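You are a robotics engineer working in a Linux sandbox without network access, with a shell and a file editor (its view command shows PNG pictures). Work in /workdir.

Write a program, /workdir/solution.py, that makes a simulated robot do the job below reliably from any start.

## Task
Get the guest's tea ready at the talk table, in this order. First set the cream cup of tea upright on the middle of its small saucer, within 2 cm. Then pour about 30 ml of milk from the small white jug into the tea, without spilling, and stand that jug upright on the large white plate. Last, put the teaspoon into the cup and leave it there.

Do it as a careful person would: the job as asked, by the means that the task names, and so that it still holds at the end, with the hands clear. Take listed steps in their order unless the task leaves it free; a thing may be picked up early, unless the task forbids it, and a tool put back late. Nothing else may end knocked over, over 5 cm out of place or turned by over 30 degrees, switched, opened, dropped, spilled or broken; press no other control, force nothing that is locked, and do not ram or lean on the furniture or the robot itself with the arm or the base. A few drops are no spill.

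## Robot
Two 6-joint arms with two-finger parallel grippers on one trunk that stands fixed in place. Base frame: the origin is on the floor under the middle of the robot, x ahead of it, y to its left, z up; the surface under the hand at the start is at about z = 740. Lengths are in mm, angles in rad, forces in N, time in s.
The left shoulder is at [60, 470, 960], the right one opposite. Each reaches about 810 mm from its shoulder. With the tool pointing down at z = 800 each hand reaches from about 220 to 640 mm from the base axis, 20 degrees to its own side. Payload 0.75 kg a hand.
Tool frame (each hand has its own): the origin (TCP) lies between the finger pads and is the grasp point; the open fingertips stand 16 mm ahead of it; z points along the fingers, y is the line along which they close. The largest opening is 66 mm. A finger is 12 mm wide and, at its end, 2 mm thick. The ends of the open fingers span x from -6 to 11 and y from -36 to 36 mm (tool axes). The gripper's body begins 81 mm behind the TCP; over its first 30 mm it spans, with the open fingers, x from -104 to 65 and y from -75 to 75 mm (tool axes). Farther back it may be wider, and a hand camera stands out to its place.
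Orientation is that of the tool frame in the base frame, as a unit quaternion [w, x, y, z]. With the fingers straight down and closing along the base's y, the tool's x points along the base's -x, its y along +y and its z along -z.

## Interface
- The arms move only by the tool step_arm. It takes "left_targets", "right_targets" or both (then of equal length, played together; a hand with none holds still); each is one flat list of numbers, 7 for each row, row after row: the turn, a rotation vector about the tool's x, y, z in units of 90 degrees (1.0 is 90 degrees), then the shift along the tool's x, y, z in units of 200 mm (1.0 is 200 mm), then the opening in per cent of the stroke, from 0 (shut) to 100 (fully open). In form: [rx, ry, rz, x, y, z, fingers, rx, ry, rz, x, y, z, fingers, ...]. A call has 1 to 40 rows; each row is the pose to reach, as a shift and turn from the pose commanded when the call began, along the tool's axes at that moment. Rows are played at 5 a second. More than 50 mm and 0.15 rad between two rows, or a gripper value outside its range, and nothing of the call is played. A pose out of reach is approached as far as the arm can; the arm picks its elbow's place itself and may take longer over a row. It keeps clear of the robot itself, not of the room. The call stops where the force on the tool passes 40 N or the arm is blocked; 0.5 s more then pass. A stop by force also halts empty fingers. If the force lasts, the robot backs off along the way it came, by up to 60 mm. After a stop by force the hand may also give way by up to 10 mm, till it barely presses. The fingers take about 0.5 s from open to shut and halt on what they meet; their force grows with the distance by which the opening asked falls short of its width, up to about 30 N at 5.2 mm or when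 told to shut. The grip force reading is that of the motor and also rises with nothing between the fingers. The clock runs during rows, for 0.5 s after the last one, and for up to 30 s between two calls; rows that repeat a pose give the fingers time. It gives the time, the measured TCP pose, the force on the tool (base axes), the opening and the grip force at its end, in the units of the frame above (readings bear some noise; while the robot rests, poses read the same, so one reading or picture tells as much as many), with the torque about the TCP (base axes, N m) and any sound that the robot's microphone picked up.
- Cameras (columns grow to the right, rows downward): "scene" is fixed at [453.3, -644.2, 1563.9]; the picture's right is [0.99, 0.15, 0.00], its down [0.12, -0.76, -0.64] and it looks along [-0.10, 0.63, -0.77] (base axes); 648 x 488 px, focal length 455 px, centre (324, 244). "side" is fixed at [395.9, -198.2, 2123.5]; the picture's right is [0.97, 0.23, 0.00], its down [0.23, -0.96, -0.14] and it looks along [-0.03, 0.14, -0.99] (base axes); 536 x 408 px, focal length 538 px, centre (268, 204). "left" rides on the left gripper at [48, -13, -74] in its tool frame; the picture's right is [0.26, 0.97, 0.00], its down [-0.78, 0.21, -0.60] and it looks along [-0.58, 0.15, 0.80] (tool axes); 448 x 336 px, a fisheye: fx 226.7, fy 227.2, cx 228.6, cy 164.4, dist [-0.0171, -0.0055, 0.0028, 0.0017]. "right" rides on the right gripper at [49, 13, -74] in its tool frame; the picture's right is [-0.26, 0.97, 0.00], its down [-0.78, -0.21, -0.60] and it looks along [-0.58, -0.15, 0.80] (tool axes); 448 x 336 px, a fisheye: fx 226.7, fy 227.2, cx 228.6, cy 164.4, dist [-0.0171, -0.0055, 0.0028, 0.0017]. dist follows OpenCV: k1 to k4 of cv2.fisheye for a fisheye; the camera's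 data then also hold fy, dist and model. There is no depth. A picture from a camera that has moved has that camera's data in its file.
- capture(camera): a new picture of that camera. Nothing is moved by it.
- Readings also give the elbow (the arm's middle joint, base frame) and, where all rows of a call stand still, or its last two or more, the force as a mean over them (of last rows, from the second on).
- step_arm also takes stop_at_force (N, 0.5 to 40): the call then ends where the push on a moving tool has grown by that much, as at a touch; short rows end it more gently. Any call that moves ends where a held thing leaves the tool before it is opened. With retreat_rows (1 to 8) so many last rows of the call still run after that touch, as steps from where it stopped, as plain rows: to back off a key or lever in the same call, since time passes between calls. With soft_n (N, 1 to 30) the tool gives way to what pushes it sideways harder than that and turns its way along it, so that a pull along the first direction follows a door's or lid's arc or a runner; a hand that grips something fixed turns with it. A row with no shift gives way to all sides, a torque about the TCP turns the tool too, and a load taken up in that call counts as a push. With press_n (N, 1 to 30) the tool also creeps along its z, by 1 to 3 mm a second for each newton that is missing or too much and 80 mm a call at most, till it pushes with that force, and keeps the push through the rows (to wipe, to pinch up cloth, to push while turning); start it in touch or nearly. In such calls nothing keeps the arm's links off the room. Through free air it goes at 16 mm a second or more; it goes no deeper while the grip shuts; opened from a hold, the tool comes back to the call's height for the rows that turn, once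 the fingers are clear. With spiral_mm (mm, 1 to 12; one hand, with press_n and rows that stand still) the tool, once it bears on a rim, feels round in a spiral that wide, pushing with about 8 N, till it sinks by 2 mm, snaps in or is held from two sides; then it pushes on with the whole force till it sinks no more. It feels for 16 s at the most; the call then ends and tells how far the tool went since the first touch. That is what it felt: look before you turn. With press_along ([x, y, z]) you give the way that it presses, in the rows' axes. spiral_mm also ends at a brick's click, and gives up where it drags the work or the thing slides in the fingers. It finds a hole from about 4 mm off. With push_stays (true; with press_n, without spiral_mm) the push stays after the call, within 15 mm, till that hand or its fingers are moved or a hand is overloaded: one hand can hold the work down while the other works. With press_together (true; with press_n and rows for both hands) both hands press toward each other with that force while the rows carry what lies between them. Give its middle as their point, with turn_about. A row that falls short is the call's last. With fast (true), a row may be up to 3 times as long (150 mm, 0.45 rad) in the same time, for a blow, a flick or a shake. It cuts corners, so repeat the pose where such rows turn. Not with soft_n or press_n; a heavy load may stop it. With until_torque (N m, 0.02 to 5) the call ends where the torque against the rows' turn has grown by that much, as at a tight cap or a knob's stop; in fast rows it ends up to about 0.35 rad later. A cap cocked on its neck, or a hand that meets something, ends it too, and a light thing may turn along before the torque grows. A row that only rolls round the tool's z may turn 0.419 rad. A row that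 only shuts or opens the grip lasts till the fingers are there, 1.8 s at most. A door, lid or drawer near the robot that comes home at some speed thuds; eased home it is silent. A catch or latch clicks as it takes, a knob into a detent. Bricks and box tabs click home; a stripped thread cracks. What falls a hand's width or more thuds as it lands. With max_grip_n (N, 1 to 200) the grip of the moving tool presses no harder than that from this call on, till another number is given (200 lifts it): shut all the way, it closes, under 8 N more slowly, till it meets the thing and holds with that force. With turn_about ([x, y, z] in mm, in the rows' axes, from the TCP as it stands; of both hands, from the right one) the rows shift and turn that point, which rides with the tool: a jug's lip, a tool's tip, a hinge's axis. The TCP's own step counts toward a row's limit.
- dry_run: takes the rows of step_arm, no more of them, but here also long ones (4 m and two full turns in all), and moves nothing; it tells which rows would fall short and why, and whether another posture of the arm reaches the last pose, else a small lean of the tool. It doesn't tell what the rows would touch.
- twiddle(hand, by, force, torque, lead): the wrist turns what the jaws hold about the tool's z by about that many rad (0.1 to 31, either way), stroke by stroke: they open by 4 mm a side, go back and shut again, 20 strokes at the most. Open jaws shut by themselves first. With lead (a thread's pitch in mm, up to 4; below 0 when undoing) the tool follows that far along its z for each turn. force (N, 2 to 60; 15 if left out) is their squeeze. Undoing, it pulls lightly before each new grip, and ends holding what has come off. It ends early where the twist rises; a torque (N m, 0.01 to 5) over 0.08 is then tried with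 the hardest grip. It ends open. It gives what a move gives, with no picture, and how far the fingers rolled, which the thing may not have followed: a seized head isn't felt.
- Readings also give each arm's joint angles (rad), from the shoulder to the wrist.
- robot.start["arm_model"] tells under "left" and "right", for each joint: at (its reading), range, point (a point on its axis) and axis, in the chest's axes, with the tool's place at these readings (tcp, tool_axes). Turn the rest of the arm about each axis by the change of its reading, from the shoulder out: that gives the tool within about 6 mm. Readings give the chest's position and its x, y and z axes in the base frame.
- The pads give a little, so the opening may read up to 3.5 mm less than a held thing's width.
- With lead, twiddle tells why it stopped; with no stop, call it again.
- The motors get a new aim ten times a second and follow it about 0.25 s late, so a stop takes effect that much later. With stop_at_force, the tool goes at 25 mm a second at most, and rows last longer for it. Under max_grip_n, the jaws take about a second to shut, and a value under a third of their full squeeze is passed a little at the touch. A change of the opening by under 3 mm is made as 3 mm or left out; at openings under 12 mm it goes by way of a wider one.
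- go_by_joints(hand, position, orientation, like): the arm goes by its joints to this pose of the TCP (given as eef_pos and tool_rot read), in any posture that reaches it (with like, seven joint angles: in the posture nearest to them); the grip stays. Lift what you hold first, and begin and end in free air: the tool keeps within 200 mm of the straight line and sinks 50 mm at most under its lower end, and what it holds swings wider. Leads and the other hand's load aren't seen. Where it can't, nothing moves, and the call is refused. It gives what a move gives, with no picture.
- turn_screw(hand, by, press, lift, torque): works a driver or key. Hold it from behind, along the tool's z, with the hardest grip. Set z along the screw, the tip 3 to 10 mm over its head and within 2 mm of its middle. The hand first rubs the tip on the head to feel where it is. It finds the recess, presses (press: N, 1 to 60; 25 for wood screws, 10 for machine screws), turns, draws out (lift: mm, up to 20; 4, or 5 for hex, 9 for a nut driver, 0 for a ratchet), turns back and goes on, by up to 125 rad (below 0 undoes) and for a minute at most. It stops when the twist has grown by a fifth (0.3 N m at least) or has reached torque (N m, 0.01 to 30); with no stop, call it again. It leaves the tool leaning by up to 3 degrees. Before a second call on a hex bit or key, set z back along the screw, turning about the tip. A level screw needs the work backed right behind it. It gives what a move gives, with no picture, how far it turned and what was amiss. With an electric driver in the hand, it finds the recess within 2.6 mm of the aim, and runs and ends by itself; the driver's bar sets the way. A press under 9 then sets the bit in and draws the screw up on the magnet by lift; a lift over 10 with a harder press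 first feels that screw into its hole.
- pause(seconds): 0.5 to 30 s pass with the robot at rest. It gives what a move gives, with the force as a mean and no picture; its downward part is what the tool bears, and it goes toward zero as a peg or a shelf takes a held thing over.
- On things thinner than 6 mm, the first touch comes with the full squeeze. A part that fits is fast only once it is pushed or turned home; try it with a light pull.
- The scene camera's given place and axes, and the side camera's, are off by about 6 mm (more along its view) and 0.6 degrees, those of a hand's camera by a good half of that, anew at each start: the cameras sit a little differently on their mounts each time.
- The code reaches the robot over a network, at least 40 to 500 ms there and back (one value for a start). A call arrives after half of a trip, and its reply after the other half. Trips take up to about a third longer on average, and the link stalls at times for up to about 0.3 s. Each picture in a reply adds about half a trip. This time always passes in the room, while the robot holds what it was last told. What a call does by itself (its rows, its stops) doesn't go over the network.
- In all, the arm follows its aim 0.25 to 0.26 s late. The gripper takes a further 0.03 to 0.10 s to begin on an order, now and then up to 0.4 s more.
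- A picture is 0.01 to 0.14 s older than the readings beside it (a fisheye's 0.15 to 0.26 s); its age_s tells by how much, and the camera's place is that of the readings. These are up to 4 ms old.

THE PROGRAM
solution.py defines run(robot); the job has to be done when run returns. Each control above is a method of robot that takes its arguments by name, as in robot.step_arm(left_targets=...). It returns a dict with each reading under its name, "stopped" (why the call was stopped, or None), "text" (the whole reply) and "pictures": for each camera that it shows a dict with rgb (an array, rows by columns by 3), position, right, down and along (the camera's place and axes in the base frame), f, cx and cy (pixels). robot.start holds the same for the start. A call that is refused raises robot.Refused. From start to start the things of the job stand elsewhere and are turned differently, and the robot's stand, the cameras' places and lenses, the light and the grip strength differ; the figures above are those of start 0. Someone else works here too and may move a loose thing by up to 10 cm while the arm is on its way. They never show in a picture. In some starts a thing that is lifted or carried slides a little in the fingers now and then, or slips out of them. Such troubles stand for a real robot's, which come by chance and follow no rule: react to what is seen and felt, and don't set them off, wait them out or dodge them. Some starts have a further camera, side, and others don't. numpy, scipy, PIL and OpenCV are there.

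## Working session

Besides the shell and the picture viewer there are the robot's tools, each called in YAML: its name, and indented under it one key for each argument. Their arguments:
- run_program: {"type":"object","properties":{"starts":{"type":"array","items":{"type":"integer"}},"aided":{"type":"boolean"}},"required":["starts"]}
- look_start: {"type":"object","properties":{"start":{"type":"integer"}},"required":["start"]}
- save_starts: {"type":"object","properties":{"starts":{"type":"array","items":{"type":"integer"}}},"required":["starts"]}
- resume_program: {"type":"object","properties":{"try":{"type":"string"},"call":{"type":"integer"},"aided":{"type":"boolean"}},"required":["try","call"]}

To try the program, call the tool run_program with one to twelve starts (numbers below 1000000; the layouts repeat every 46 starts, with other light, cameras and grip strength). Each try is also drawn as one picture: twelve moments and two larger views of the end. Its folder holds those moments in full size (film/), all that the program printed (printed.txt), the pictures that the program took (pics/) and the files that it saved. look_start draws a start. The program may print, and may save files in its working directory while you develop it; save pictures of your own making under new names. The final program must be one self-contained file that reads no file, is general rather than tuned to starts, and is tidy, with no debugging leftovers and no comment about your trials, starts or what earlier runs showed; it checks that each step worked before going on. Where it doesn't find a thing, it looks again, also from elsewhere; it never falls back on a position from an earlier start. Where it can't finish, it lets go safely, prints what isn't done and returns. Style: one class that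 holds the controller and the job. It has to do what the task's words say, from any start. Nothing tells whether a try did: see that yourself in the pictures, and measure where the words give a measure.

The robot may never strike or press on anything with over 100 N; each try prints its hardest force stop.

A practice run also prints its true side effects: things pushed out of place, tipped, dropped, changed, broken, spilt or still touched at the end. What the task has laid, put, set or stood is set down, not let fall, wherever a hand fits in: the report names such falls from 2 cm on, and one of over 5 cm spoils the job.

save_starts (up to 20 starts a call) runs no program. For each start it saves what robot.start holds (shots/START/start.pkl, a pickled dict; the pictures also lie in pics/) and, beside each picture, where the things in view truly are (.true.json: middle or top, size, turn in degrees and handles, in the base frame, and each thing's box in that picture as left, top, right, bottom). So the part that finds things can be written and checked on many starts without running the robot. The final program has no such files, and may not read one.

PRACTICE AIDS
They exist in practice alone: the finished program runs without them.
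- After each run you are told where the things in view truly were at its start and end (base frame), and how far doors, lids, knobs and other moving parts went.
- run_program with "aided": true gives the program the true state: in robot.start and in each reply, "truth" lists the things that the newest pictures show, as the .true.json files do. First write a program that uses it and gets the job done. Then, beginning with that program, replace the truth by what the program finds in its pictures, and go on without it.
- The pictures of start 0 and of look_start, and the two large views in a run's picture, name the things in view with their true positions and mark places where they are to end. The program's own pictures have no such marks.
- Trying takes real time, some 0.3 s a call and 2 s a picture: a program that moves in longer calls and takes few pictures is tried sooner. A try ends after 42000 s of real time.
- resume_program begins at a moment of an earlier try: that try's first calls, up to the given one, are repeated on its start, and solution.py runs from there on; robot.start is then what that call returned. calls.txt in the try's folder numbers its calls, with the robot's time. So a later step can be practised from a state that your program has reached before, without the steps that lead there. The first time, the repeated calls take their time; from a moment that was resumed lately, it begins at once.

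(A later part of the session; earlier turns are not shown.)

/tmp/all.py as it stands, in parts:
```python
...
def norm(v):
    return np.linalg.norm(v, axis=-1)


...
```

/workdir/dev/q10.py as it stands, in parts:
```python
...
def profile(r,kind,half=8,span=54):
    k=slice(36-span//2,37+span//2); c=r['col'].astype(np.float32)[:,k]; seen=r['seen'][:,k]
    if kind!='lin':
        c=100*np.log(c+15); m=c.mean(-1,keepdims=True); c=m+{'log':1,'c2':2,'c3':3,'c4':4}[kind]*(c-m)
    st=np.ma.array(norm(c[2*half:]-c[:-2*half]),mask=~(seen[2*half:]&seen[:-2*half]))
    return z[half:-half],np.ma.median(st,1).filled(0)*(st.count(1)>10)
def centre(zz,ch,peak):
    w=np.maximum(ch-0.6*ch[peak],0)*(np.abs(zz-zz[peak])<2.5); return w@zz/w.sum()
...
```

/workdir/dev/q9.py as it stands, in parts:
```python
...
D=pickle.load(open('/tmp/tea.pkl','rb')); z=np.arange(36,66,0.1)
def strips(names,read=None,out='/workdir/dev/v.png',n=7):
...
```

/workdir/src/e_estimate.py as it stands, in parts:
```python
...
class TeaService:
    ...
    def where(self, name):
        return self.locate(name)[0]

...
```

```bash
cd /workdir; cat src/e_find.py src/f_motion.py src/g_plan.py
```

```text
    # ------------------------------------------------------------ finding

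    def moved(self, name, place):
        """How far the thing is from place, a rad of turn counting as 40 mm where it shows."""
        twist = twist_between(place, self.where(name))
        return norm(np.r_[twist[3:5], 40 * twist[2] * self.shapes[name].turns])

    def aim_handle(self, views, name):
        """Turn the cup or jug to where the views show its handle, if that is clearly elsewhere."""
        place, turns = self.where(name), np.arange(-180, 180, 3) * DEG
        spot, yaws = place[:2, 3], heading(place[:3, 0]) + turns
        proof = sum(self.scan(view, name, spot, spot + 1, 2, yaws, place[2, 3])[1][:, 0]
                    for view in views)
        if proof.max() > proof[np.abs(turns) < 10 * DEG].max() + 0.035 / len(views) ** 2:
            self.value[name] = place @ pose(rot_z(turns[proof.argmax()]))
            self.doubt(name, spread([0, 0, 5], 0))

    def find_in(self, views, name, region, z=TABLE):
        """Search the region, and take a place that fits clearly better than the estimate.

        A spoon that has gone missing may lie either way up.
        """
        def score(place, handicap):
            with self.supposing(name, place):
                matches = [self.fit(view, [name]).get(name, 0.0) for view in views]
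                return 0.7 * max(matches) + 0.3 * sum(matches) - handicap, matches, self.belief()

        def trial(place):
            handicap = 0.03 + 0.1 * sum(norm(place[:2, 3] - spot) < 25 for spot in self.empty[name])
            if before is not None and norm((place - before)[:2, 3]) > NEAR:
                handicap += 0.1
            elif before is not None and name in HANDLED:
                place = pose(before[:3, :3], place[:3, 3])
            return score(place, handicap)

        def trials(shape):
            with self.supposing(name):
                self.shapes[name] = shape
                return [trial(place) for view in views
                        for match, place in self.candidates(view, name, *region, z)
                        if match > 0.25 and (before is None or self.moved(name, place) > 4)]

        before = self.value.get(name)
        stayed = 0.0 if before is None else score(None, 0)[0]
        if name == "spoon" and before is None and self.empty[name]:
            results = trials(FACE_UP) + trials(FACE_DOWN)
        else:
            results = trials(self.shapes[name])
        results = [result for result in results if result[0] > stayed and max(result[1]) > FOUND]
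        if results:
            _, matches, belief = max(results, key=lambda result: result[0])
            self.believe(belief)
            for view, match in zip(views, matches):
                view.match[name] = match
        if name in HANDLED and name in self.value and len(views) > 1:
            self.aim_handle(views, name)
        return bool(results)

    def confirm(self, name, *cameras):
        """Whether a camera shows the thing in its place. A new place takes a second camera."""
        for camera in cameras:
            view, place = self.look(camera), self.where(name)
            if self.shown(view, name, place) > SHOWN:
                if view.match.get(name, 0) < SURE:
                    around = place[:2, 3] - 125, place[:2, 3] + 125
                    self.find_in([view], name, around, place[2, 3])
                if view.match.get(name, 0) > MATCH:
                    if name in HANDLED:
                        self.aim_handle([view], name)
                    if self.moved(name, place) < NEAR:
                        return True
        return False

    def look_around(self):
        """Catch up with whatever has been moved on the table."""
        for name in self.known():
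            if name != "glass" and not self.holder(name):
                self.confirm(name, *self.fixed)

    def forget(self, name):
        self.empty[name].append(self.value.pop(name)[:2, 3])

    def seek(self, name, *cameras):
        """Make sure of where a thing stands, if need be with a free hand's camera."""
        if name not in self.value:
            self.find_in([self.look(camera) for camera in self.fixed], name, WORK_AREA)
        elif self.confirm(name, *cameras, *self.fixed):
            return
        free = [hand for hand in HANDS if not self.held_by(hand)]
        for turn, lookout in enumerate([*LOOKOUTS, *LOOKOUTS]):
            place = self.where(name) if name in self.value else pose(p=lookout)
            hands = sorted(free, key=lambda hand: norm(place[:3, 3] - shoulder(hand)))
            elevation = (45, 65, 55)[turn % 3] * DEG
            arrived = (hand for hand in hands if self.vantage(hand, place[:3, 3], elevation))
            hand = next(arrived, None)
            if not hand:
                continue
            seen = name in self.value and self.confirm(name, hand)
            if not seen and name in self.value and self.moved(name, place) < NEAR:
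                self.forget(name)
            if name not in self.value:
                self.find_in([self.look(camera) for camera in (hand, *self.fixed)], name, WORK_AREA)
            self.park(hand)
            if seen:
                return
        raise Unfinished(f"the {name} was not found")

    def survey(self):
        """Find the things in the first pictures, then look again with the arms out of the way."""
        pictures = self.robot.start["pictures"]
        for hand in HANDS:
            self.fit(make_view(hand, pictures[hand]), ["fingers"])
        views = [self.view_of(camera, pictures[camera]) for camera in [*self.fixed, *HANDS]]
        for name in ("plate", "cup", "saucer", "jug"):
            self.find_in(views[:1], name, WORK_AREA)
        for view in views:
            self.fit(view, self.known())
        for name in ("glass", "spoon", "plate", "cup", "saucer", "jug"):
            self.find_in(views, name, WORK_AREA)
        for hand in HANDS:
            self.park(hand)
        for name in self.shapes:
            if self.look(self.fixed[0]).match.get(name, 0) < FOUND:
                self.find_in([self.look(camera) for camera in self.fixed], name, WORK_AREA)
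        for name in self.shapes:
            if name not in self.value and name != "glass":
                self.seek(name)

    # ------------------------------------------------------------ moving

    def cloud(self, hand, path):
        """Points on the arm, its fingers and its load at each posture."""
        front = [apply(self.value[name], skin(self.shapes[name])) for name in self.held_by(hand)]
        front += finger_parts(6 if front else self.width(hand), 14)
        parts = arm_parts(hand, path) + [apply(tool_pose(hand, path), np.vstack(front))]
        return np.concatenate(parts, -2)

    def clearance(self, hand, path, width=None, touching=()):
        """Least gap around the arm and its load at each posture.

        The load, or else the fingers, may meet the things named in touching, and the table.
        """
        T, held = tool_pose(hand, path), self.held_by(hand)
        parts = [np.concatenate(arm_parts(hand, path), -2),
                 apply(T, np.vstack(finger_parts(width or self.width(hand), 14)))]
        parts += [apply(T @ self.value[name], skin(self.shapes[name])) for name in held]
        gap = gap_to_room(np.concatenate(parts[:1] if touching else parts, -2)).min(-1)
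        for name in set(self.known()) - set(held):
            points = np.concatenate(parts[:-1] if name in touching else parts, -2)
            place, wary = self.where(name), 12 if name == "glass" else 0
            near = norm(points - place[:3, 3]).min(-1) < 220
            gap[near] = np.minimum(gap[near],
                                   gap_to(self.shapes[name], place, points[near]).min(-1) - wary)
        return gap

    def send(self, hand, commands):
        """Play the commanded poses; an arm that stalls under a load is spared from then on."""
        arm = self.arms[hand]
        for part in np.split(commands, range(40, len(commands), 40)):
            steps = inverse(arm.command) @ part
            rows = np.c_[rot_vector(steps[:, :3, :3]) / (90 * DEG), steps[:, :3, 3] / 200,
                         np.full(len(steps), arm.grip)]
            before = self.read_joints(hand)
            self.views.clear()
            try:
                self.reading = self.robot.step_arm(**{f"{hand}_targets": rows.ravel().tolist()})
            except self.robot.Refused as refusal:
                raise Hitch(f"the {hand} arm refused a move: {refusal}") from refusal
            self.fade_play(hand, self.read_joints(hand) - before)
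            arm.command = part[-1]
            if self.reading["stopped"]:
                arm.command = self.read_pose(hand)
                moment = shoulder_moment(self.joints(hand), arm.load)
                if moment > MOMENT_EASY and self.width(hand) > 2:
                    arm.strength = min(arm.strength, moment - 1)
                raise Hitch(f"the {hand} arm stopped: {self.reading['stopped']}")

    def drive(self, hand, postures, learn=True):
        """Run through true postures, five a second, leading each joint by its known lag."""
        arm, at = self.arms[hand], self.read_joints(hand)
        commands, moved = [solve_arm(hand, arm.command)], np.zeros(6, bool)
        for goal in postures - self.joint_error(hand):
            step = goal - at
            moves = np.abs(step) > 0.0012
            arm.way = np.where(moves, np.sign(step), arm.way)
            at, moved = np.where(moves, goal, at), moved | moves
            if stretched(goal, arm.load) and arm.way[1] * arm.way[2] < 0:
                idle = 1 if 2 * abs(step[1]) < abs(step[2]) else 2
                arm.way[idle], moved[idle] = -0.5 * np.sign(arm.way[idle]), True
            shares = lag_shares(arm.way)
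            lag = (shares * (joint_lags(goal, arm.load) + arm.lag)).sum(0)
            command = np.where(moved, goal - lag, commands[-1])
            count = int(stride(hand, np.array([commands[-1], command]))[0] / 40) + 1
            commands += list(np.linspace(commands[-1], command, count + 1)[1:])
        self.send(hand, tool_pose(hand, np.array(commands[1:] + 3 * commands[-1:])))
        if learn:
            missed = (shares == 1) * moved * (self.read_joints(hand) - goal)
            arm.lag = np.clip(arm.lag + 0.8 * missed, -1.2 * DEG, 1.2 * DEG)

    def settle(self, hand, T, within):
        """Take out the remaining error, sparing joints that would have to turn back."""
        weight = spread(1 / DEG ** 2, 1)
        for _ in range(4):
            here, axes, points = arm_frames(hand, self.joints(hand))
            miss = twist_between(here, T) * weight
            if norm(miss) < within:
                break
            effect = (np.c_[axes, np.cross(axes, here[:3, 3] - points)] * weight).T
            options = []
            for used in np.stack(grid(*[[0, 1]] * 6), 1):
                part = effect * used
                step = np.linalg.solve(part.T @ part + 400 * np.eye(6), part.T @ miss)
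                scatter = np.where(step * self.arms[hand].way < 0, REVERSAL_SCATTER, 0.25) * used
                options.append((norm(miss - effect @ step) ** 2 + scatter @ scatter, step))
            step = min(options, key=lambda option: option[0])[1]
            if not step.any():
                break
            for leg in stairs(hand, self.joints(hand) + [0 * step, step], self.arms[hand].load):
                self.drive(hand, leg[1:])

    def relax(self, hand):
        """Command no more than bears the arm's weight, so that it does not creep on at rest."""
        arm, q = self.arms[hand], self.read_joints(hand)
        arm.way = BALANCED
        command = q - (lag_shares(arm.way) * joint_lags(q, arm.load)).sum(0)
        self.send(hand, tool_pose(hand, np.linspace(solve_arm(hand, arm.command), command, 3)[1:]))

    def follow(self, hand, path, pace=35, within=3.0):
        """Follow a joint path at up to pace mm a row; within None ends it against something."""
        load = self.arms[hand].load
        if path_margin(path, load) < min(-0.07, joint_margin(self.joints(hand), load) - 0.02):
            raise Hitch(f"the way is out of the {hand} arm's reach")
        for leg in stairs(hand, path, load):
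            run = np.r_[0, np.cumsum(stride(hand, leg) + 1e-6)]
            heaving = (shoulder_moment(leg[1:], load) > MOMENT_EASY) & (np.diff(leg[:, 1]) < 0)
            rows = int(1.57 * run[-1] / (min(pace, 7) if heaving.any() else pace)) + 2
            calls = rows // 34 + 1
            for call in range(calls):
                along = (call + eased(-(-rows // calls))[1:]) * run[-1] / calls
                self.drive(hand, resampled(leg, run, along), learn=within is not None)
        if within is not None:
            self.settle(hand, tool_pose(hand, path[-1]), within)
            if self.held_by(hand):
                self.relax(hand)

    def straight(self, hand, T, **options):
        self.follow(hand, solve_arm(hand, blend(self.where(hand), T)), **options)

    def route(self, hand, goal):
        """A joint path to the goal posture whose gap to everything widens away from both ends."""
        def gaps(path):
            apart = other.query(self.cloud(hand, path)[:, ::2], distance_upper_bound=80)[0]
            return np.minimum(self.clearance(hand, path), apart.min(1) - 25)

        def exits(q):
            """Clear ways out of a posture: up, or first round and away from the other arm."""
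            for swing, rise in zip(*grid([0, 0.3], [0, 50, 100, 160, 230])):
                turned = q - swing * np.eye(6)[0]
                sweep = np.linspace(q, turned, 6 if swing else 0)
                path = np.vstack([sweep, rising(hand, turned, rise)])
                gap = gaps(path)
                if gap.min() >= min(12, gap[0] - 2):
                    yield Record(path=path, gap=gap, length=rise + 500 * swing)

        other = cKDTree(self.cloud(other_than(hand), self.joints(other_than(hand))))
        best, least = None, np.inf
        for out, back in sorted(product(exits(self.joints(hand)), exits(goal)),
                                key=lambda ends: ends[0].length + ends[1].length):
            middle = np.linspace(out.path[-1], back.path[-1], 30)
            path = np.vstack([out.path, middle, back.path[::-1]])
            gap = np.r_[out.gap, gaps(middle), back.gap[::-1]]
            run = np.r_[0, np.cumsum(norm(np.diff(tool_pose(hand, path)[:, :3, 3], axis=0)))]
            wanted = np.minimum(gap[0] + 0.4 * run, gap[-1] + 0.4 * (run[-1] - run)) - 3
            short = np.maximum(np.minimum(wanted, 40) - gap, 0).max()
            if short < least and gap.min() >= min(12, gap[0] - 2, gap[-1] - 2):
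                best, least = path, short - 2
            if least < 0:
                break
        return best

    def travel(self, hand, T, within, otherwise=None):
        path = self.route(hand, solve_arm(hand, T))
        if path is None and otherwise is None:
            raise Hitch(f"the {hand} arm has no free way")
        self.follow(hand, otherwise if path is None else path, within=within)

    def carry_route(self, name, start, goal):
        """A clear joint path for a held thing, which rises only where something is in its way."""
        hand, grasp, load = self.holder(name), inverse(self.value[name]), GRASPS[name].mass
        ends = solve_arm(hand, np.array([start, goal]) @ grasp)
        needed = min(12, self.clearance(hand, ends, 12).min() - 2)
        easy, share = min(0.04, joint_margin(ends, load).min()) - 0.02, np.linspace(0, 1, 31)
        edge = min(CLEAR_AREA[0][0], start[0, 3], goal[0, 3]) - 5
        hump = 6 * np.minimum(share, 1 - share)
        bow = np.outer(np.sin(np.pi * share), level(heading((goal - start)[:3, 3]) + np.pi / 2))
        turn = heading((goal @ inverse(start))[:3, 0])
        for spin in (turn, turn - np.copysign(2 * np.pi, turn)):
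            direct = blend(start, pose(rot_z(-spin) @ goal[:3, :3], goal[:3, 3]), len(share))
            direct[:, :3, :3] = rot_z(spin * share) @ direct[:, :3, :3]
            steepness = 0.5 * norm((goal - start)[:3, 3]) + 20 * abs(spin)
            ramps = steepness * abs(share - share[:, None])
            low = np.maximum(start[2, 3] - ramps[0], goal[2, 3] - ramps[-1]).clip(TABLE + LIFT)
            direct[:, 2, 3], floors = np.minimum(direct[:, 2, 3], low), {}
            for height, aside in DETOURS:
                floor = np.minimum(floors.get(aside, LIFT + 0 * share), height)
                rise = np.clip(TABLE + (floor - ramps).max(1) - direct[:, 2, 3], 0, height * hump)
                places = lifted(shifted(direct, aside * bow), rise)
                path = solve_arm(hand, places @ grasp)
                blocked = (joint_margin(path, load) < easy) | (places[:, 0, 3] < edge)
                if not blocked.any():
                    blocked = self.clearance(hand, path, 12) < needed
                if not blocked.any() and np.abs(np.diff(path, axis=0)).max() < 0.5:
                    high, long = max(height - 50, 0), min(stride(hand, path).sum() / 30, 28)
                    return Record(path=path, risk=high if name in HANDLED else long)
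                floors[aside] = np.where(blocked, np.inf, floor)
        return None

    def set_grip(self, hand, width):
        arm = self.arms[hand]
        arm.grip = float(np.clip(width / 0.66, 0, 100))
        self.send(hand, np.array([arm.command] * 3))

    def withdraw(self, hand):
        """Draw the empty fingers up from whatever they are at, and open them."""
        if self.width(hand) < 55:
            self.follow(hand, rising(hand, self.joints(hand), 55), pace=9, within=10)
            self.set_grip(hand, 66)

    def park(self, hand):
        way_back, self.arms[hand].way_back = self.arms[hand].way_back, None
        self.withdraw(hand)
        if norm(twist_between(self.where(hand), parked(hand))) > 60:
            self.travel(hand, parked(hand), 25, way_back)

    # ------------------------------------------------------------ planning

    def ranked(self, costs):
        """Indices by rising cost; after each setback, other options get a chance."""
        return np.argsort(costs + self.random.uniform(0, 0.01 + 0.06 * self.setbacks, len(costs)))

    def viewpoints(self, hand, target, distances, elevation, others, marks):
        """Postures that show the target past the other arm's postures, the best first.

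        Of the marks, given from the target with x along the view, most must be in sight.
        """
        mount = self.value[f"{hand} camera"]
        azimuth, dip, roll, far = grid(np.arange(36) * 10 * DEG,
                                       elevation + np.array([-22, -18, -13, -7, 0, 8, 16]) * DEG,
                                       np.arange(8) * 45 * DEG, distances)
        sight, ray = pointing(azimuth, dip) @ rot_z(roll), unit(mount[:3, 2] + UP)
        R = sight @ rot(unit(np.cross(ray, UP)) * np.arccos(ray[2]))
        eyes = target - far[:, None] * sight[:, :, 2]
        q = solve_arm(hand, pose(R, eyes - R @ mount[:3, 3]))
        cost = (far / 60 + 4 * np.abs(dip - elevation) + 0.3 * np.abs(np.sin(roll))
                + 0.2 * np.abs(np.nan_to_num(q) - self.joints(hand)).sum(1) + stretched(q, 0.1))
        order = np.argsort(cost)
        obstacles = cKDTree(self.cloud(other_than(hand), others).reshape(-1, 3))
        for i in order[joint_margin(q[order]) > 0.02]:
            rays = np.linspace(apply(pose(rot_z(azimuth[i]), target), marks), eyes[i], 21)
            aside = obstacles.query(rays, distance_upper_bound=30)[0]
            shown = (aside > np.clip(0.09 * norm(rays - rays[0]), 8, 25)).all(0).mean()
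            if shown > 0.6 and self.clearance(hand, q[[i]])[0] > 20:
                apart = obstacles.query(self.cloud(hand, q[i]), distance_upper_bound=70)[0].min()
                if apart > 38:
                    yield Record(posture=q[i], risk=max(far[i] - 250, 0) / 3
                                 + 40 * max(0.85 - shown, 0) + max(60 - apart, 0) / 2)

    def tea_viewpoints(self, watcher, pour):
        far_wall = TEA_RADIUS * level(np.linspace(-36, 36, 9) * DEG) + (TEA_LEVEL - 76) * UP
        found = self.viewpoints(watcher, self.where("cup")[:3, 3] + 80 * UP,
                                [170, 205, 250, 300, 360, 430], 43 * DEG,
                                pour[POUR_TILTS > DRY_TILT - DEG], far_wall)
        return sorted(islice(found, 12), key=lambda viewpoint: viewpoint.risk)

    def go_to_any(self, hand, viewpoints):
        for viewpoint in islice(viewpoints, 12):
            path = self.route(hand, viewpoint.posture)
            if path is not None:
                self.follow(hand, path, within=12)
                self.arms[hand].way_back = path[::-1]
                return True
        return False

    def vantage(self, hand, target, elevation):
        return self.go_to_any(hand, self.viewpoints(hand, target, [260, 320, 400, 480], elevation,
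                                                    self.joints(other_than(hand)), [0 * UP]))

    def steps_of(self, goal, hand=None):
        """The goal's options in place.

        A pour leaves the watching hand room, spares a far arm and clears the cup's handle.
        """
        target = self.where(goal.on)
        place = target[:3, 3]
        if not goal.watched:
            return shifted(goal.steps, place)
        side = heading(goal.steps[:, -1, :3, 3]) - heading(shoulder(other_than(hand)) - place)
        steps = goal.steps[np.abs(wrap(side)) > 15 * DEG]
        across, home = steps[..., :3, 1], (shoulder(hand) - place) * [1, 1, 0]
        nearer = np.interp(norm(home), [630, 680], [0, 14]) * (across @ unit(home))
        off_handle = np.abs(wrap(heading(steps[..., :3, 3]) - heading(target[:3, 0])))
        higher = np.interp(off_handle, [22 * DEG, 42 * DEG], [12, 0])
        return lifted(shifted(steps, place + across * nearer[..., None]), higher)

    def way_to(self, name, start, goal, margin=-0.04, gap=2):
        """The easiest of the goal's options for a held thing: the path there, and its steps."""
        def way(i):
            views = self.tea_viewpoints(watcher, q[i]) if goal.watched else [Record(risk=0)]
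            route = views and self.carry_route(name, start, steps[i, 0])
            if not route:
                return None
            moment = shoulder_moment(np.vstack([route.path, q[i]]), load).max()
            strain = max(moment - self.arms[hand].strength, 0)
            return Record(path=route.path, steps=steps[i], goal=goal,
                          risk=route.risk + views[0].risk + 150 * strain ** 2)

        hand, grasp, load = self.holder(name), inverse(self.value[name]), GRASPS[name].mass
        steps, watcher = self.steps_of(goal, hand), other_than(hand)
        q, ease = solve_arm(hand, steps @ grasp), reach_of(hand, steps, [grasp], load)[0]
        effort = np.abs(np.nan_to_num(q[:, 0] - solve_arm(hand, start @ grasp))).sum(1)
        return safest((way(i) for i in self.ranked(0.04 * effort - np.minimum(ease, 0.3))
                       if ease[i] > margin
                       and self.clearance(hand, q[i], 12, goal.touching).min() > gap), 6)

    def plan(self, name, *goals):
        """A hand and a grasp that take the standing thing through each goal in turn."""
        def tried(plan):
            with self.supposing(name, inverse(plan.hanging), plan.hand):
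                start, plan.risk = descent[1], 0
                for goal in goals:
                    way = self.way_to(name, start, goal, spare, 7 - self.dead_ends)
                    if not way:
                        return None
                    start, plan.risk = way.steps[0], plan.risk + way.risk
            return plan

        family, descent = GRASPS[name], lifted(self.where(name), [HOVER, LIFT, 0])
        plans, costs, spare = [], [], 0.04 - 0.02 * self.dead_ends
        for hand in HANDS:
            ease = reach_of(hand, descent[None], family.poses, family.mass)[:, 0]
            for goal in goals:
                steps = self.steps_of(goal, hand)
                reach = reach_of(hand, steps, family.hanging[ease > 0], family.mass)
                ease[ease > 0] = np.minimum(ease[ease > 0], reach.max(1) - spare)
            for i in np.flatnonzero(ease > 0):
                plans.append(Record(hand=hand, grasp=family.poses[i], hanging=family.hanging[i]))
                costs.append(family.costs[i] - min(ease[i], 0.3))
        return safest((tried(plan) for plan in map(plans.__getitem__, self.ranked(costs))
                       if self.clearance(plan.hand, solve_arm(plan.hand, descent @ plan.grasp),
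                                         family.opening, [name]).min() > 8), 30)

    def bare_table(self, name):
        """The goal of standing the thing anywhere on the free middle of the table."""
        gaps = np.min([gap_to(self.shapes[other], self.where(other), FREE_SPOTS + 15 * UP)
                       for other in self.known() if other != name], 0)
        needed = norm(skin(self.shapes[name])[:, :2]).max() + 15
        spots = FREE_SPOTS[gaps > min(needed, gaps.max() - 1)]
        return goal_at(None, np.concatenate([shifted(ON_TABLE.steps, spot) for spot in spots]),
                       ON_TABLE.touching)

    def relay(self, name, goal):
        """The way or plan to a stop on the table from where a new grasp reaches the goal."""
        def ease(hand, steps):
            """How easily one grasp serves both each stop and these steps."""
            able = reach_of(hand, steps, family.hanging, family.mass).max(1, keepdims=True)
            return np.minimum(reach_of(hand, stops, family.poses[able[:, 0] > 0], family.mass),
                              able[able[:, 0] > 0]).max(0, initial=-1)

        def tried(i):
            stop = goal_at(None, stops[[i]], ON_TABLE.touching)
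            with self.supposing(name, stops[i, -1]):
                onward = self.plan(name, goal)
            there = onward and (self.way_to(name, here, stop) if holder else self.plan(name, stop))
            if there:
                there.risk += onward.risk
            return there

        family, holder, here = GRASPS[name], self.holder(name), self.where(name)
        stops = self.bare_table(name).steps
        arriving = ([reach_of(holder, stops, [inverse(self.value[name])], family.mass)[0]]
                    if holder else [ease(hand, here[None, None]) for hand in HANDS])
        leaving = [ease(hand, self.steps_of(goal, hand)) for hand in HANDS]
        both = np.minimum(np.minimum(np.max(arriving, 0), np.max(leaving, 0)), 0.25)
        order = self.ranked(norm(stops[:, -1, :3, 3] - here[:3, 3]) / 5000 - both)
        return safest(map(tried, order[both[order] > 0][::3]), 12)

    def or_relay(self, name, goal, direct, picks):
        """The direct way or plan, unless one by a stop is safer; each pick raises the bar."""
        worth = RELAY_RISK * (1 + picks)
        if not direct or direct.risk > worth:
            relay = self.relay(name, goal)
            if relay and (not direct or relay.risk + worth < direct.risk):
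                return relay
        if not direct:
            self.dead_ends = min(self.dead_ends + 1, 3)
            raise Hitch(f"no hand can take the {name} to the {goal.on}")
        return direct
```

```bash
cd /workdir; for d in runs/03[2-7]_*; do echo -n "${d#runs/} : "; grep ' TEA ' $d/trace.txt | awk '{printf "%s/%s ", substr($4,3), substr($5,5)}'; echo; done
```

```text
032_start69 : 0.0/33.3 1.1/41.9 0.8/45.7 3.9/49.0 13.8/52.5 26.6/55.3 32.4/55.4 
032_start70 : 0.0/33.5 -0.6/41.0 -1.0/44.9 -0.1/49.1 19.6/53.2 29.8/54.6 
032_start71 : 0.0/34.8 -0.4/41.8 -1.6/45.3 -1.8/50.0 18.0/54.4 23.2/55.9 26.9/56.8 32.2/57.4 
032_start73 : 0.0/34.5 -3.0/41.4 -3.7/46.9 -3.3/51.5 13.9/55.7 23.4/56.9 27.3/58.1 
032_start74 : 0.0/34.0 -0.8/40.2 -1.2/45.0 16.0/49.6 29.4/51.9 
032_start75 : 0.0/33.8 0.1/42.4 -0.1/46.6 4.4/50.2 16.4/53.3 28.9/55.3 
033_start72 : 0.0/33.4 1.4/41.1 3.8/45.1 17.0/48.6 26.4/50.3 30.5/50.6 
033_start76 : 0.0/34.1 -0.7/42.1 1.1/46.1 11.6/50.5 24.0/52.6 30.5/53.7 
033_start77 : 0.0/32.7 1.3/38.8 0.8/42.6 16.5/47.4 20.8/49.6 28.2/50.1 
033_start78 : 0.0/34.3 2.7/42.6 2.5/46.5 2.0/50.0 14.7/54.1 26.0/56.1 33.7/56.5 
033_start79 : 0.0/33.2 -0.6/40.8 1.7/44.9 6.6/49.3 23.7/52.4 30.8/53.2 
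033_start81 : 0.0/33.6 1.0/38.9 1.0/42.2 0.5/46.8 12.8/36.2 16.1/35.8 15.4/34.3 15.3/34.4 17.6/34.4 15.3/47.1 15.3/49.1 15.2/34.8 17.1/47.9 17.5/48.4 18.2/50.0 21.3/52.1 24.3/53.5 30.7/54.0 
034_start104 : 0.0/34.7 2.3/41.5 1.1/45.8 1.9/49.8 6.1/53.9 23.0/57.3 28.5/58.3 
034_start64 : 0.0/35.4 1.5/41.8 2.1/46.1 0.5/49.5 12.7/53.9 23.2/55.4 30.7/53.8 
034_start72 : 0.0/34.0 -0.8/41.3 -2.5/45.2 22.8/50.5 29.3/50.6 
034_start81 : 0.0/32.8 -0.6/38.3 -2.1/42.8 -2.1/47.4 6.2/51.3 23.2/55.3 27.8/55.7 
034_start93 : 0.0/33.7 -0.0/41.7 0.5/46.0 11.7/50.3 22.4/53.0 31.4/53.9 
034_start96 : 0.0/34.3 -1.2/41.3 -1.5/45.6 14.0/49.1 25.1/51.1 28.7/51.7 
035_start100 : 0.0/33.7 -0.1/41.6 0.4/46.0 2.9/50.1 19.4/54.5 29.8/55.0 
035_start94 : 0.0/35.0 -0.2/43.8 5.2/48.2 23.7/51.8 30.6/53.0 
035_start95 : 0.0/34.1 -1.1/40.9 0.8/44.8 41.1/52.6 
035_start97 : 0.0/35.9 0.5/41.8 -1.0/46.4 2.1/51.3 26.2/55.3 31.0/55.7 
035_start98 : 0.0/34.5 0.1/42.6 9.9/46.9 22.5/49.7 26.5/50.2 29.0/51.0 
035_start99 : 0.0/35.5 -1.9/34.6 -1.9/44.5 -1.9/49.0 -0.5/52.8 13.5/56.6 25.2/58.8 27.4/59.6 
036_start94 : 
037_start101 : 0.0/34.8 1.6/41.4 1.0/45.6 11.5/49.3 23.0/52.1 28.9/52.7 
037_start102 : 0.0/33.7 -0.4/42.1 5.7/46.7 22.0/50.2 25.9/50.9 30.2/51.6 
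037_start103 : 0.0/32.9 1.3/39.4 1.5/43.9 1.8/47.6 14.3/51.6 27.6/53.9 
037_start105 : 0.0/34.6 1.4/40.8 1.1/44.6 10.1/48.5 26.9/51.4 31.4/51.5 
037_start106 : 0.0/34.3 -0.2/42.1 -0.5/44.3 1.5/48.9 14.4/52.8 -10.5/55.7 -8.0/60.1 -10.1/65.1 
037_start107 : 0.0/32.4 1.1/41.0 -0.7/45.5 13.4/52.9 28.6/54.8 
```

```bash
cd /workdir/dev; export OMP_NUM_THREADS=1; cat > q11.py <<'E'
from q10 import *
from scipy.signal import find_peaks
for n in sys.argv[1:]:
    for r in D[n]:
        zz,ch=profile(r,'lin'); pk=find_peaks(ch,prominence=2)[0]; pk=sorted(pk[np.argsort(-ch[pk])[:5]])
        print(n,f"{r['old']:.1f}",' '.join(f"{zz[p]:.1f}:{ch[p]:.0f}" for p in pk))
strips(sys.argv[1:],n=8)
E
python3 q11.py 037_start106 037_start105; python3 q10.py | head -7
```

```text
037_start106 44.2 44.3:30
037_start106 44.1 44.2:27
037_start106 44.1 44.0:30
037_start106 44.5 44.5:29
037_start106 47.2 37.3:13 47.4:18
037_start106 41.9 40.1:19 48.9:14 61.7:6
037_start106 42.5 53.6:17
037_start106 42.0 41.4:41 54.3:13 55.6:14
037_start105 44.1 43.8:44
037_start105 44.4 44.4:47
037_start105 44.4 44.3:49
037_start105 46.2 46.3:45 54.2:7
037_start105 49.8 45.2:6 49.8:37 59.4:6
037_start105 50.8 50.8:31 60.2:6
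lin
   above ['1.3:034_104.5', '1.5:027_10.2', '1.6:027_10.3', '1.6:027_10.1', '1.6:032_70.4', '1.6:027_10.0', '1.7:027_10.5']
   below ['1.1:037_106.7', '1.1:037_106.5', '1.2:032_70.4', '1.5:033_81.4', '1.6:034_64.6', '1.6:027_10.0', '1.6:021_1.0']
   allbelow ['0.3:037_106.7', '0.7:037_106.5', '0.8:037_106.6', '1.2:032_70.4', '1.3:026_14.5', '1.5:034_64.6', '1.5:033_81.4']
   peak ['9.8:034_104.5', '10.1:034_104.6', '11.9:032_70.4', '12.3:033_81.4', '12.5:033_81.8', '12.9:026_8.4', '13.1:034_72.4']
   shift dark 0.0 0.0 milky -0.02 0.16
log
```

View /workdir/dev/v.png

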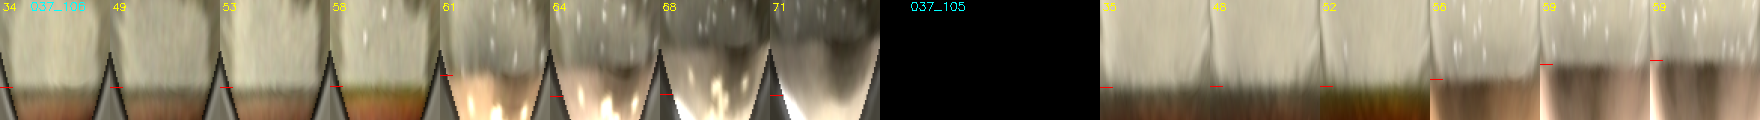

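```bash
cd /workdir/dev; export OMP_NUM_THREADS=1; cat > q12.py <<'E'
from q10 import *
import warnings; warnings.simplefilter('ignore')
def prof(r,kind,half=8,span=54):
    k=slice(36-span//2,37+span//2); c=r['col'].astype(np.float32)[:,k]; seen=r['seen'][:,k]
    d=np.where((seen[2*half:]&seen[:-2*half])[...,None],c[2*half:]-c[:-2*half],np.nan); cnt=np.isfinite(d[...,0]).sum(1)
    if kind[0]=='q': ch=np.nanquantile(norm(d),float(kind[1:]),axis=1)
    if kind[0]=='s':
        n=int(kind[1:]); seg=np.array([norm(np.nanmedian(p,1)) for p in np.array_split(d,n,1)]); ch=np.nanmean(seg,0)
    if kind[0]=='m':
        n=int(kind[1:]); seg=np.array([norm(np.nanmedian(p,1)) for p in np.array_split(d,n,1)]); ch=np.nanmedian(seg,0)
    if kind[0]=='c': ch=np.nanmedian(norm(d),1)*(cnt/max(cnt.max(),1))**float(kind[1:])
    if kind[0]=='a':
        n=int(kind[1:]); seg=np.array([norm(np.nanmean(p,1)) for p in np.array_split(d,n,1)]); ch=np.nanmedian(seg,0)
    return z[half:-half],np.nan_to_num(ch)*(cnt>10)
T={}
for n,rows in D.items():
    t=[]
    for r in rows:
        zz,ch=profile(r,'lin'); ok=(zz>40)&(zz<61); t.append(centre(zz,ch,np.argmax(ch*ok)))
    T[n]=t
T['037_start106'][-3:]=[49.3,53.3,55.6]
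if __name__=='__main__':
  for kind in sys.argv[1:]:
    res=[]
    for n,rows in D.items():
        for k,r in enumerate(rows):
            zz,ch=prof(r,kind); t=T[n][k]; near=np.abs(zz-t)<1.3; pk=np.argmax(ch*near)
            above=ch[(zz>t+2.5)&(zz<max(61,t+3))].max(); lo=max(T[n][:k] or [42])-1.3; below=ch[(zz<t-2.5)&(zz>lo)].max(initial=0.1); allbelow=ch[(zz<t-2.5)&(zz>40)].max(initial=.1)
            res.append((ch[pk]/above,ch[pk]/below,ch[pk]/allbelow,ch[pk],centre(zz,ch,pk)-t,n,k))
    print(kind)
    for c,lab in enumerate(('above','below','allbelow','peak')): print('  ',lab,' '.join(f"{r[c]:.1f}:{r[5][:3]}_{r[5][9:]}.{r[6]}" for r in sorted(res,key=lambda r:r[c])[:7]))
    d=np.array([r[4] for r in res]); first=np.array([T[r[5]][r[6]]<45.2 for r in res]); print('   shift dark',d[first].mean().round(2),d[first].std().round(2),'milky',d[~first].mean().round(2),d[~first].std().round(2))
E
timeout 560 python3 q12.py q0.5 c0.5 s3 s5 m5 a5 a8
```

```text
q0.5
   above 1.3:034_104.5 1.5:027_10.2 1.6:027_10.3 1.6:027_10.1 1.6:032_70.4 1.6:027_10.0 1.7:027_10.5
   below 1.1:037_106.5 1.2:032_70.4 1.5:033_81.4 1.6:037_106.7 1.6:034_64.6 1.6:027_10.0 1.6:021_1.0
   allbelow 0.4:037_106.7 0.7:037_106.5 0.8:037_106.6 1.2:032_70.4 1.3:026_14.5 1.5:034_64.6 1.5:033_81.4
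   peak 9.8:034_104.5 10.1:034_104.6 11.9:032_70.4 12.3:033_81.4 12.5:033_81.8 12.9:026_8.4 13.1:034_72.4
   shift dark 0.0 0.0 milky -0.01 0.07
c0.5
   above 1.3:034_104.5 1.5:027_10.2 1.6:027_10.3 1.6:027_10.1 1.6:032_70.4 1.6:027_10.0 1.7:027_10.5
   below 1.1:037_106.5 1.2:032_70.4 1.5:033_81.4 1.6:037_106.7 1.6:034_64.6 1.6:027_10.0 1.6:021_1.0
   allbelow 0.4:037_106.7 0.8:037_106.5 0.8:037_106.6 1.2:032_70.4 1.3:026_14.5 1.5:034_64.6 1.5:035_94.2
   peak 9.8:034_104.5 10.1:034_104.6 11.9:032_70.4 12.3:033_81.4 12.5:033_81.8 12.9:026_8.4 13.1:034_72.4
   shift dark 0.01 0.03 milky -0.01 0.07
s3
   above 1.5:034_104.5 1.5:027_10.3 1.5:027_10.1 1.5:027_10.2 1.6:027_10.0 1.7:032_73.1 1.7:034_72.2
   below 1.1:032_70.4 1.1:037_106.5 1.2:034_64.6 1.3:037_106.7 1.4:034_64.5 1.4:032_70.5 1.4:033_81.4
   allbelow 0.3:037_106.7 0.8:037_106.5 0.9:037_106.6 1.1:034_64.6 1.1:032_70.4 1.4:026_14.5 1.4:034_64.5
   peak 10.4:034_104.5 10.5:033_81.8 10.9:034_104.6 11.8:034_64.6 12.0:034_72.4 12.1:032_70.4 12.4:037_106.7
   shift dark -0.01 0.07 milky -0.03 0.21
s5
   above 1.4:034_104.5 1.5:027_10.3 1.5:027_10.2 1.5:027_10.1 1.6:027_10.0 1.7:034_72.2 1.7:021_1.5
   below 1.1:037_106.5 1.2:034_64.6 1.4:032_70.4 1.4:037_106.7 1.6:037_106.6 1.6:027_10.0 1.6:031_64.5
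   allbelow 0.3:037_106.7 0.6:037_106.5 0.7:037_106.6 1.1:037_106.4 1.2:026_14.5 1.2:034_64.6 1.4:032_70.4
   peak 10.2:034_104.5 10.9:034_104.6 11.3:033_81.8 11.9:034_72.4 12.8:037_106.7 13.1:034_64.6 13.1:037_106.5
   shift dark -0.01 0.07 milky 0.0 0.16
m5
   above 1.5:034_104.5 1.5:027_10.3 1.5:027_10.2 1.5:032_70.4 1.6:027_10.1 1.6:027_10.5 1.7:027_10.0
   below 1.2:037_106.5 1.3:032_70.4 1.4:034_64.6 1.5:033_81.4 1.6:035_94.3 1.6:027_10.0 1.7:032_70.5
   allbelow 0.4:037_106.7 0.9:037_106.5 1.0:037_106.6 1.1:034_64.6 1.3:032_70.4 1.3:026_14.5 1.3:026_8.4
   peak 9.7:034_104.5 10.0:034_104.6 11.5:034_64.6 11.8:031_63.5 11.9:033_81.4 12.2:032_70.4 12.7:026_8.4
   shift dark -0.0 0.07 milky -0.01 0.18
a5
   above 1.2:034_104.5 1.4:027_10.3 1.4:032_70.4 1.5:027_10.2 1.6:027_10.1 1.6:027_10.5 1.6:027_10.0
   below 1.1:032_70.4 1.2:037_106.5 1.2:037_106.6 1.4:034_64.6 1.5:037_106.7 1.5:032_70.5 1.5:035_94.3
   allbelow 0.3:037_106.7 0.8:037_106.5 1.0:037_106.6 1.1:032_70.4 1.2:037_106.4 1.2:034_64.6 1.3:026_8.4
   peak 9.7:034_104.6 9.8:034_104.5 11.7:031_63.5 12.1:033_81.4 12.1:026_8.4 12.2:032_70.4 12.2:034_64.6
   shift dark -0.01 0.08 milky -0.01 0.19
a8
   above 1.3:034_104.5 1.5:027_10.3 1.5:027_10.2 1.6:027_10.1 1.6:027_10.0 1.7:031_64.4 1.7:021_1.5
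   below 1.2:037_106.5 1.3:032_70.4 1.4:034_64.6 1.5:037_106.6 1.6:033_81.4 1.6:021_1.0 1.6:032_70.5
   allbelow 0.4:037_106.7 0.6:037_106.6 0.9:037_106.5 1.3:032_70.4 1.3:026_14.5 1.4:034_64.6 1.4:026_8.4
   peak 9.4:034_104.5 9.6:034_104.6 11.7:034_72.4 12.0:033_81.4 12.2:026_8.4 12.3:031_63.5 12.4:033_81.8
   shift dark -0.0 0.05 milky -0.01 0.12
```

```bash
cd /workdir/dev; export OMP_NUM_THREADS=1; cat > q13.py <<'E'
from q12 import *
from scipy.ndimage import grey_opening
from scipy.signal import find_peaks
P={(n,k):profile(r,'lin') for n,rows in D.items() for k,r in enumerate(rows)}
for kind in ('plain','top40','top60','top80','half60','prom','peaks'):
    res=[]
    for (n,k),(zz,c0) in P.items():
            t=T[n][k]
            if kind=='plain': ch=c0
            elif kind[:3]=='top': ch=c0-grey_opening(c0,int(kind[3:]))
            elif kind[:4]=='half': ch=c0-0.5*grey_opening(c0,int(kind[4:]))
            elif kind=='prom': p,pr=find_peaks(c0,prominence=0); ch=0*c0; ch[p]=pr['prominences']
            elif kind=='peaks': p,pr=find_peaks(c0,prominence=1.5); ch=0*c0; ch[p]=c0[p]
            near=np.abs(zz-t)<1.3; pk=np.argmax(ch*near)
            above=ch[(zz>t+2.5)&(zz<max(61,t+3))].max(initial=.1); lo=max(T[n][:k] or [42])-1.3; below=ch[(zz<t-2.5)&(zz>lo)].max(initial=0.1); allbelow=ch[(zz<t-2.5)&(zz>40)].max(initial=.1)
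            res.append((ch[pk]/above,ch[pk]/below,ch[pk]/allbelow,ch[pk],0,n,k))
    print(kind)
    for c,lab in enumerate(('above','below','allbelow','peak')): print('  ',lab,' '.join(f"{r[c]:.1f}:{r[5][:3]}_{r[5][9:]}.{r[6]}" for r in sorted(res,key=lambda r:r[c])[:7]))
E
timeout 560 python3 q13.py
```

```text
plain
   above 1.3:034_104.5 1.5:027_10.2 1.6:027_10.3 1.6:027_10.1 1.6:032_70.4 1.6:027_10.0 1.7:027_10.5
   below 1.1:037_106.5 1.2:032_70.4 1.5:033_81.4 1.6:037_106.7 1.6:034_64.6 1.6:027_10.0 1.6:021_1.0
   allbelow 0.4:037_106.7 0.7:037_106.5 0.8:037_106.6 1.2:032_70.4 1.3:026_14.5 1.5:034_64.6 1.5:033_81.4
   peak 9.8:034_104.5 10.1:034_104.6 11.9:032_70.4 12.3:033_81.4 12.5:033_81.8 12.9:026_8.4 13.1:034_72.4
top40
   above 2.4:037_106.5 3.1:033_81.4 3.4:032_70.4 3.8:026_8.4 3.9:037_106.6 4.1:027_2.3 4.4:033_81.18
   below 1.7:037_106.5 2.1:032_70.4 4.6:032_70.5 4.9:031_63.5 5.9:035_97.4 6.4:026_8.4 7.5:031_63.4
   allbelow 0.4:037_106.7 0.5:037_106.5 2.1:032_70.4 3.0:035_98.5 3.9:037_106.6 4.5:035_97.5 4.6:032_70.5
   peak 2.4:033_81.4 2.8:034_104.5 3.6:032_70.4 3.8:033_81.21 4.0:034_104.6 4.0:033_81.6 4.0:037_106.5
top60
   above 1.9:034_104.5 2.8:037_106.5 3.1:027_10.5 3.3:032_70.4 3.5:031_64.4 3.8:032_73.4 4.2:037_107.1
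   below 1.3:037_106.5 1.8:032_70.4 2.9:037_106.7 2.9:030_11.2 2.9:033_81.4 3.0:033_79.4 3.3:034_64.6
   allbelow 0.4:037_106.7 0.7:037_106.5 1.8:032_70.4 2.9:030_11.2 2.9:033_81.4 3.0:033_79.4 3.3:034_64.6
   peak 4.2:032_70.4 4.8:034_104.5 6.2:033_81.4 6.2:034_104.6 6.6:037_106.5 6.8:035_94.2 7.1:033_81.6
top80
   above 1.5:034_104.5 2.1:027_10.5 2.2:031_64.4 2.2:027_10.2 2.3:027_10.1 2.3:027_10.3 2.4:033_81.19
   below 1.3:037_106.5 1.4:032_70.4 2.0:033_81.4 2.2:037_106.7 2.3:034_64.6 2.3:030_11.2 2.4:031_67.4
   allbelow 0.4:037_106.7 0.9:037_106.5 1.4:032_70.4 2.0:033_81.4 2.1:037_106.6 2.2:033_81.18 2.2:035_94.2
   peak 6.6:034_104.5 6.6:032_70.4 7.0:034_104.6 8.2:026_8.4 8.2:037_106.5 8.4:033_81.4 8.7:035_94.2
half60
   above 1.5:034_104.5 2.0:027_10.2 2.0:027_10.3 2.0:027_10.1 2.0:027_10.0 2.1:027_10.5 2.1:032_70.4
   below 1.2:037_106.5 1.3:032_70.4 1.8:033_81.4 1.9:037_106.7 1.9:034_64.6 2.1:027_10.0 2.1:021_1.0
   allbelow 0.4:037_106.7 0.7:037_106.5 1.3:037_106.6 1.3:032_70.4 1.8:033_81.4 1.8:035_94.2 1.9:034_64.6
   peak 7.3:034_104.5 8.1:032_70.4 8.2:034_104.6 9.2:033_81.4 10.0:033_81.8 10.2:033_81.6 10.3:037_106.5
prom
   above 3.6:032_70.4 3.8:026_8.4 4.2:034_64.6 4.2:031_63.5 4.9:027_2.3 5.1:037_106.6 5.2:034_96.5
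   below 5.9:032_70.5 6.6:031_63.5 9.0:034_96.3 9.1:035_97.4 9.4:026_8.4 10.0:031_63.4 10.1:034_96.4
   allbelow 0.4:037_106.7 0.9:037_106.5 4.3:032_69.6 5.0:037_106.6 5.6:032_71.6 5.9:032_70.5 6.6:031_63.5
   peak 7.8:034_104.6 8.2:026_8.4 8.2:034_104.5 8.2:037_106.5 8.5:032_70.4 8.8:033_81.4 9.3:033_81.6
peaks
   above 2.4:032_70.4 2.7:035_94.2 2.9:026_8.4 2.9:033_81.8 3.0:031_63.5 3.1:032_69.6 3.1:034_64.6
   below 2.0:032_70.5 2.2:031_63.5 2.9:034_96.3 3.1:034_96.4 5.0:035_97.4 6.3:037_105.4 97.5:034_104.5
   allbelow 0.4:037_106.7 0.7:037_106.5 0.9:037_106.6 2.0:032_70.5 2.1:032_71.6 2.2:031_63.5 2.3:037_103.5
   peak 9.8:034_104.5 10.1:034_104.6 11.9:032_70.4 12.3:033_81.4 12.5:033_81.8 12.9:026_8.4 13.1:034_72.4
```

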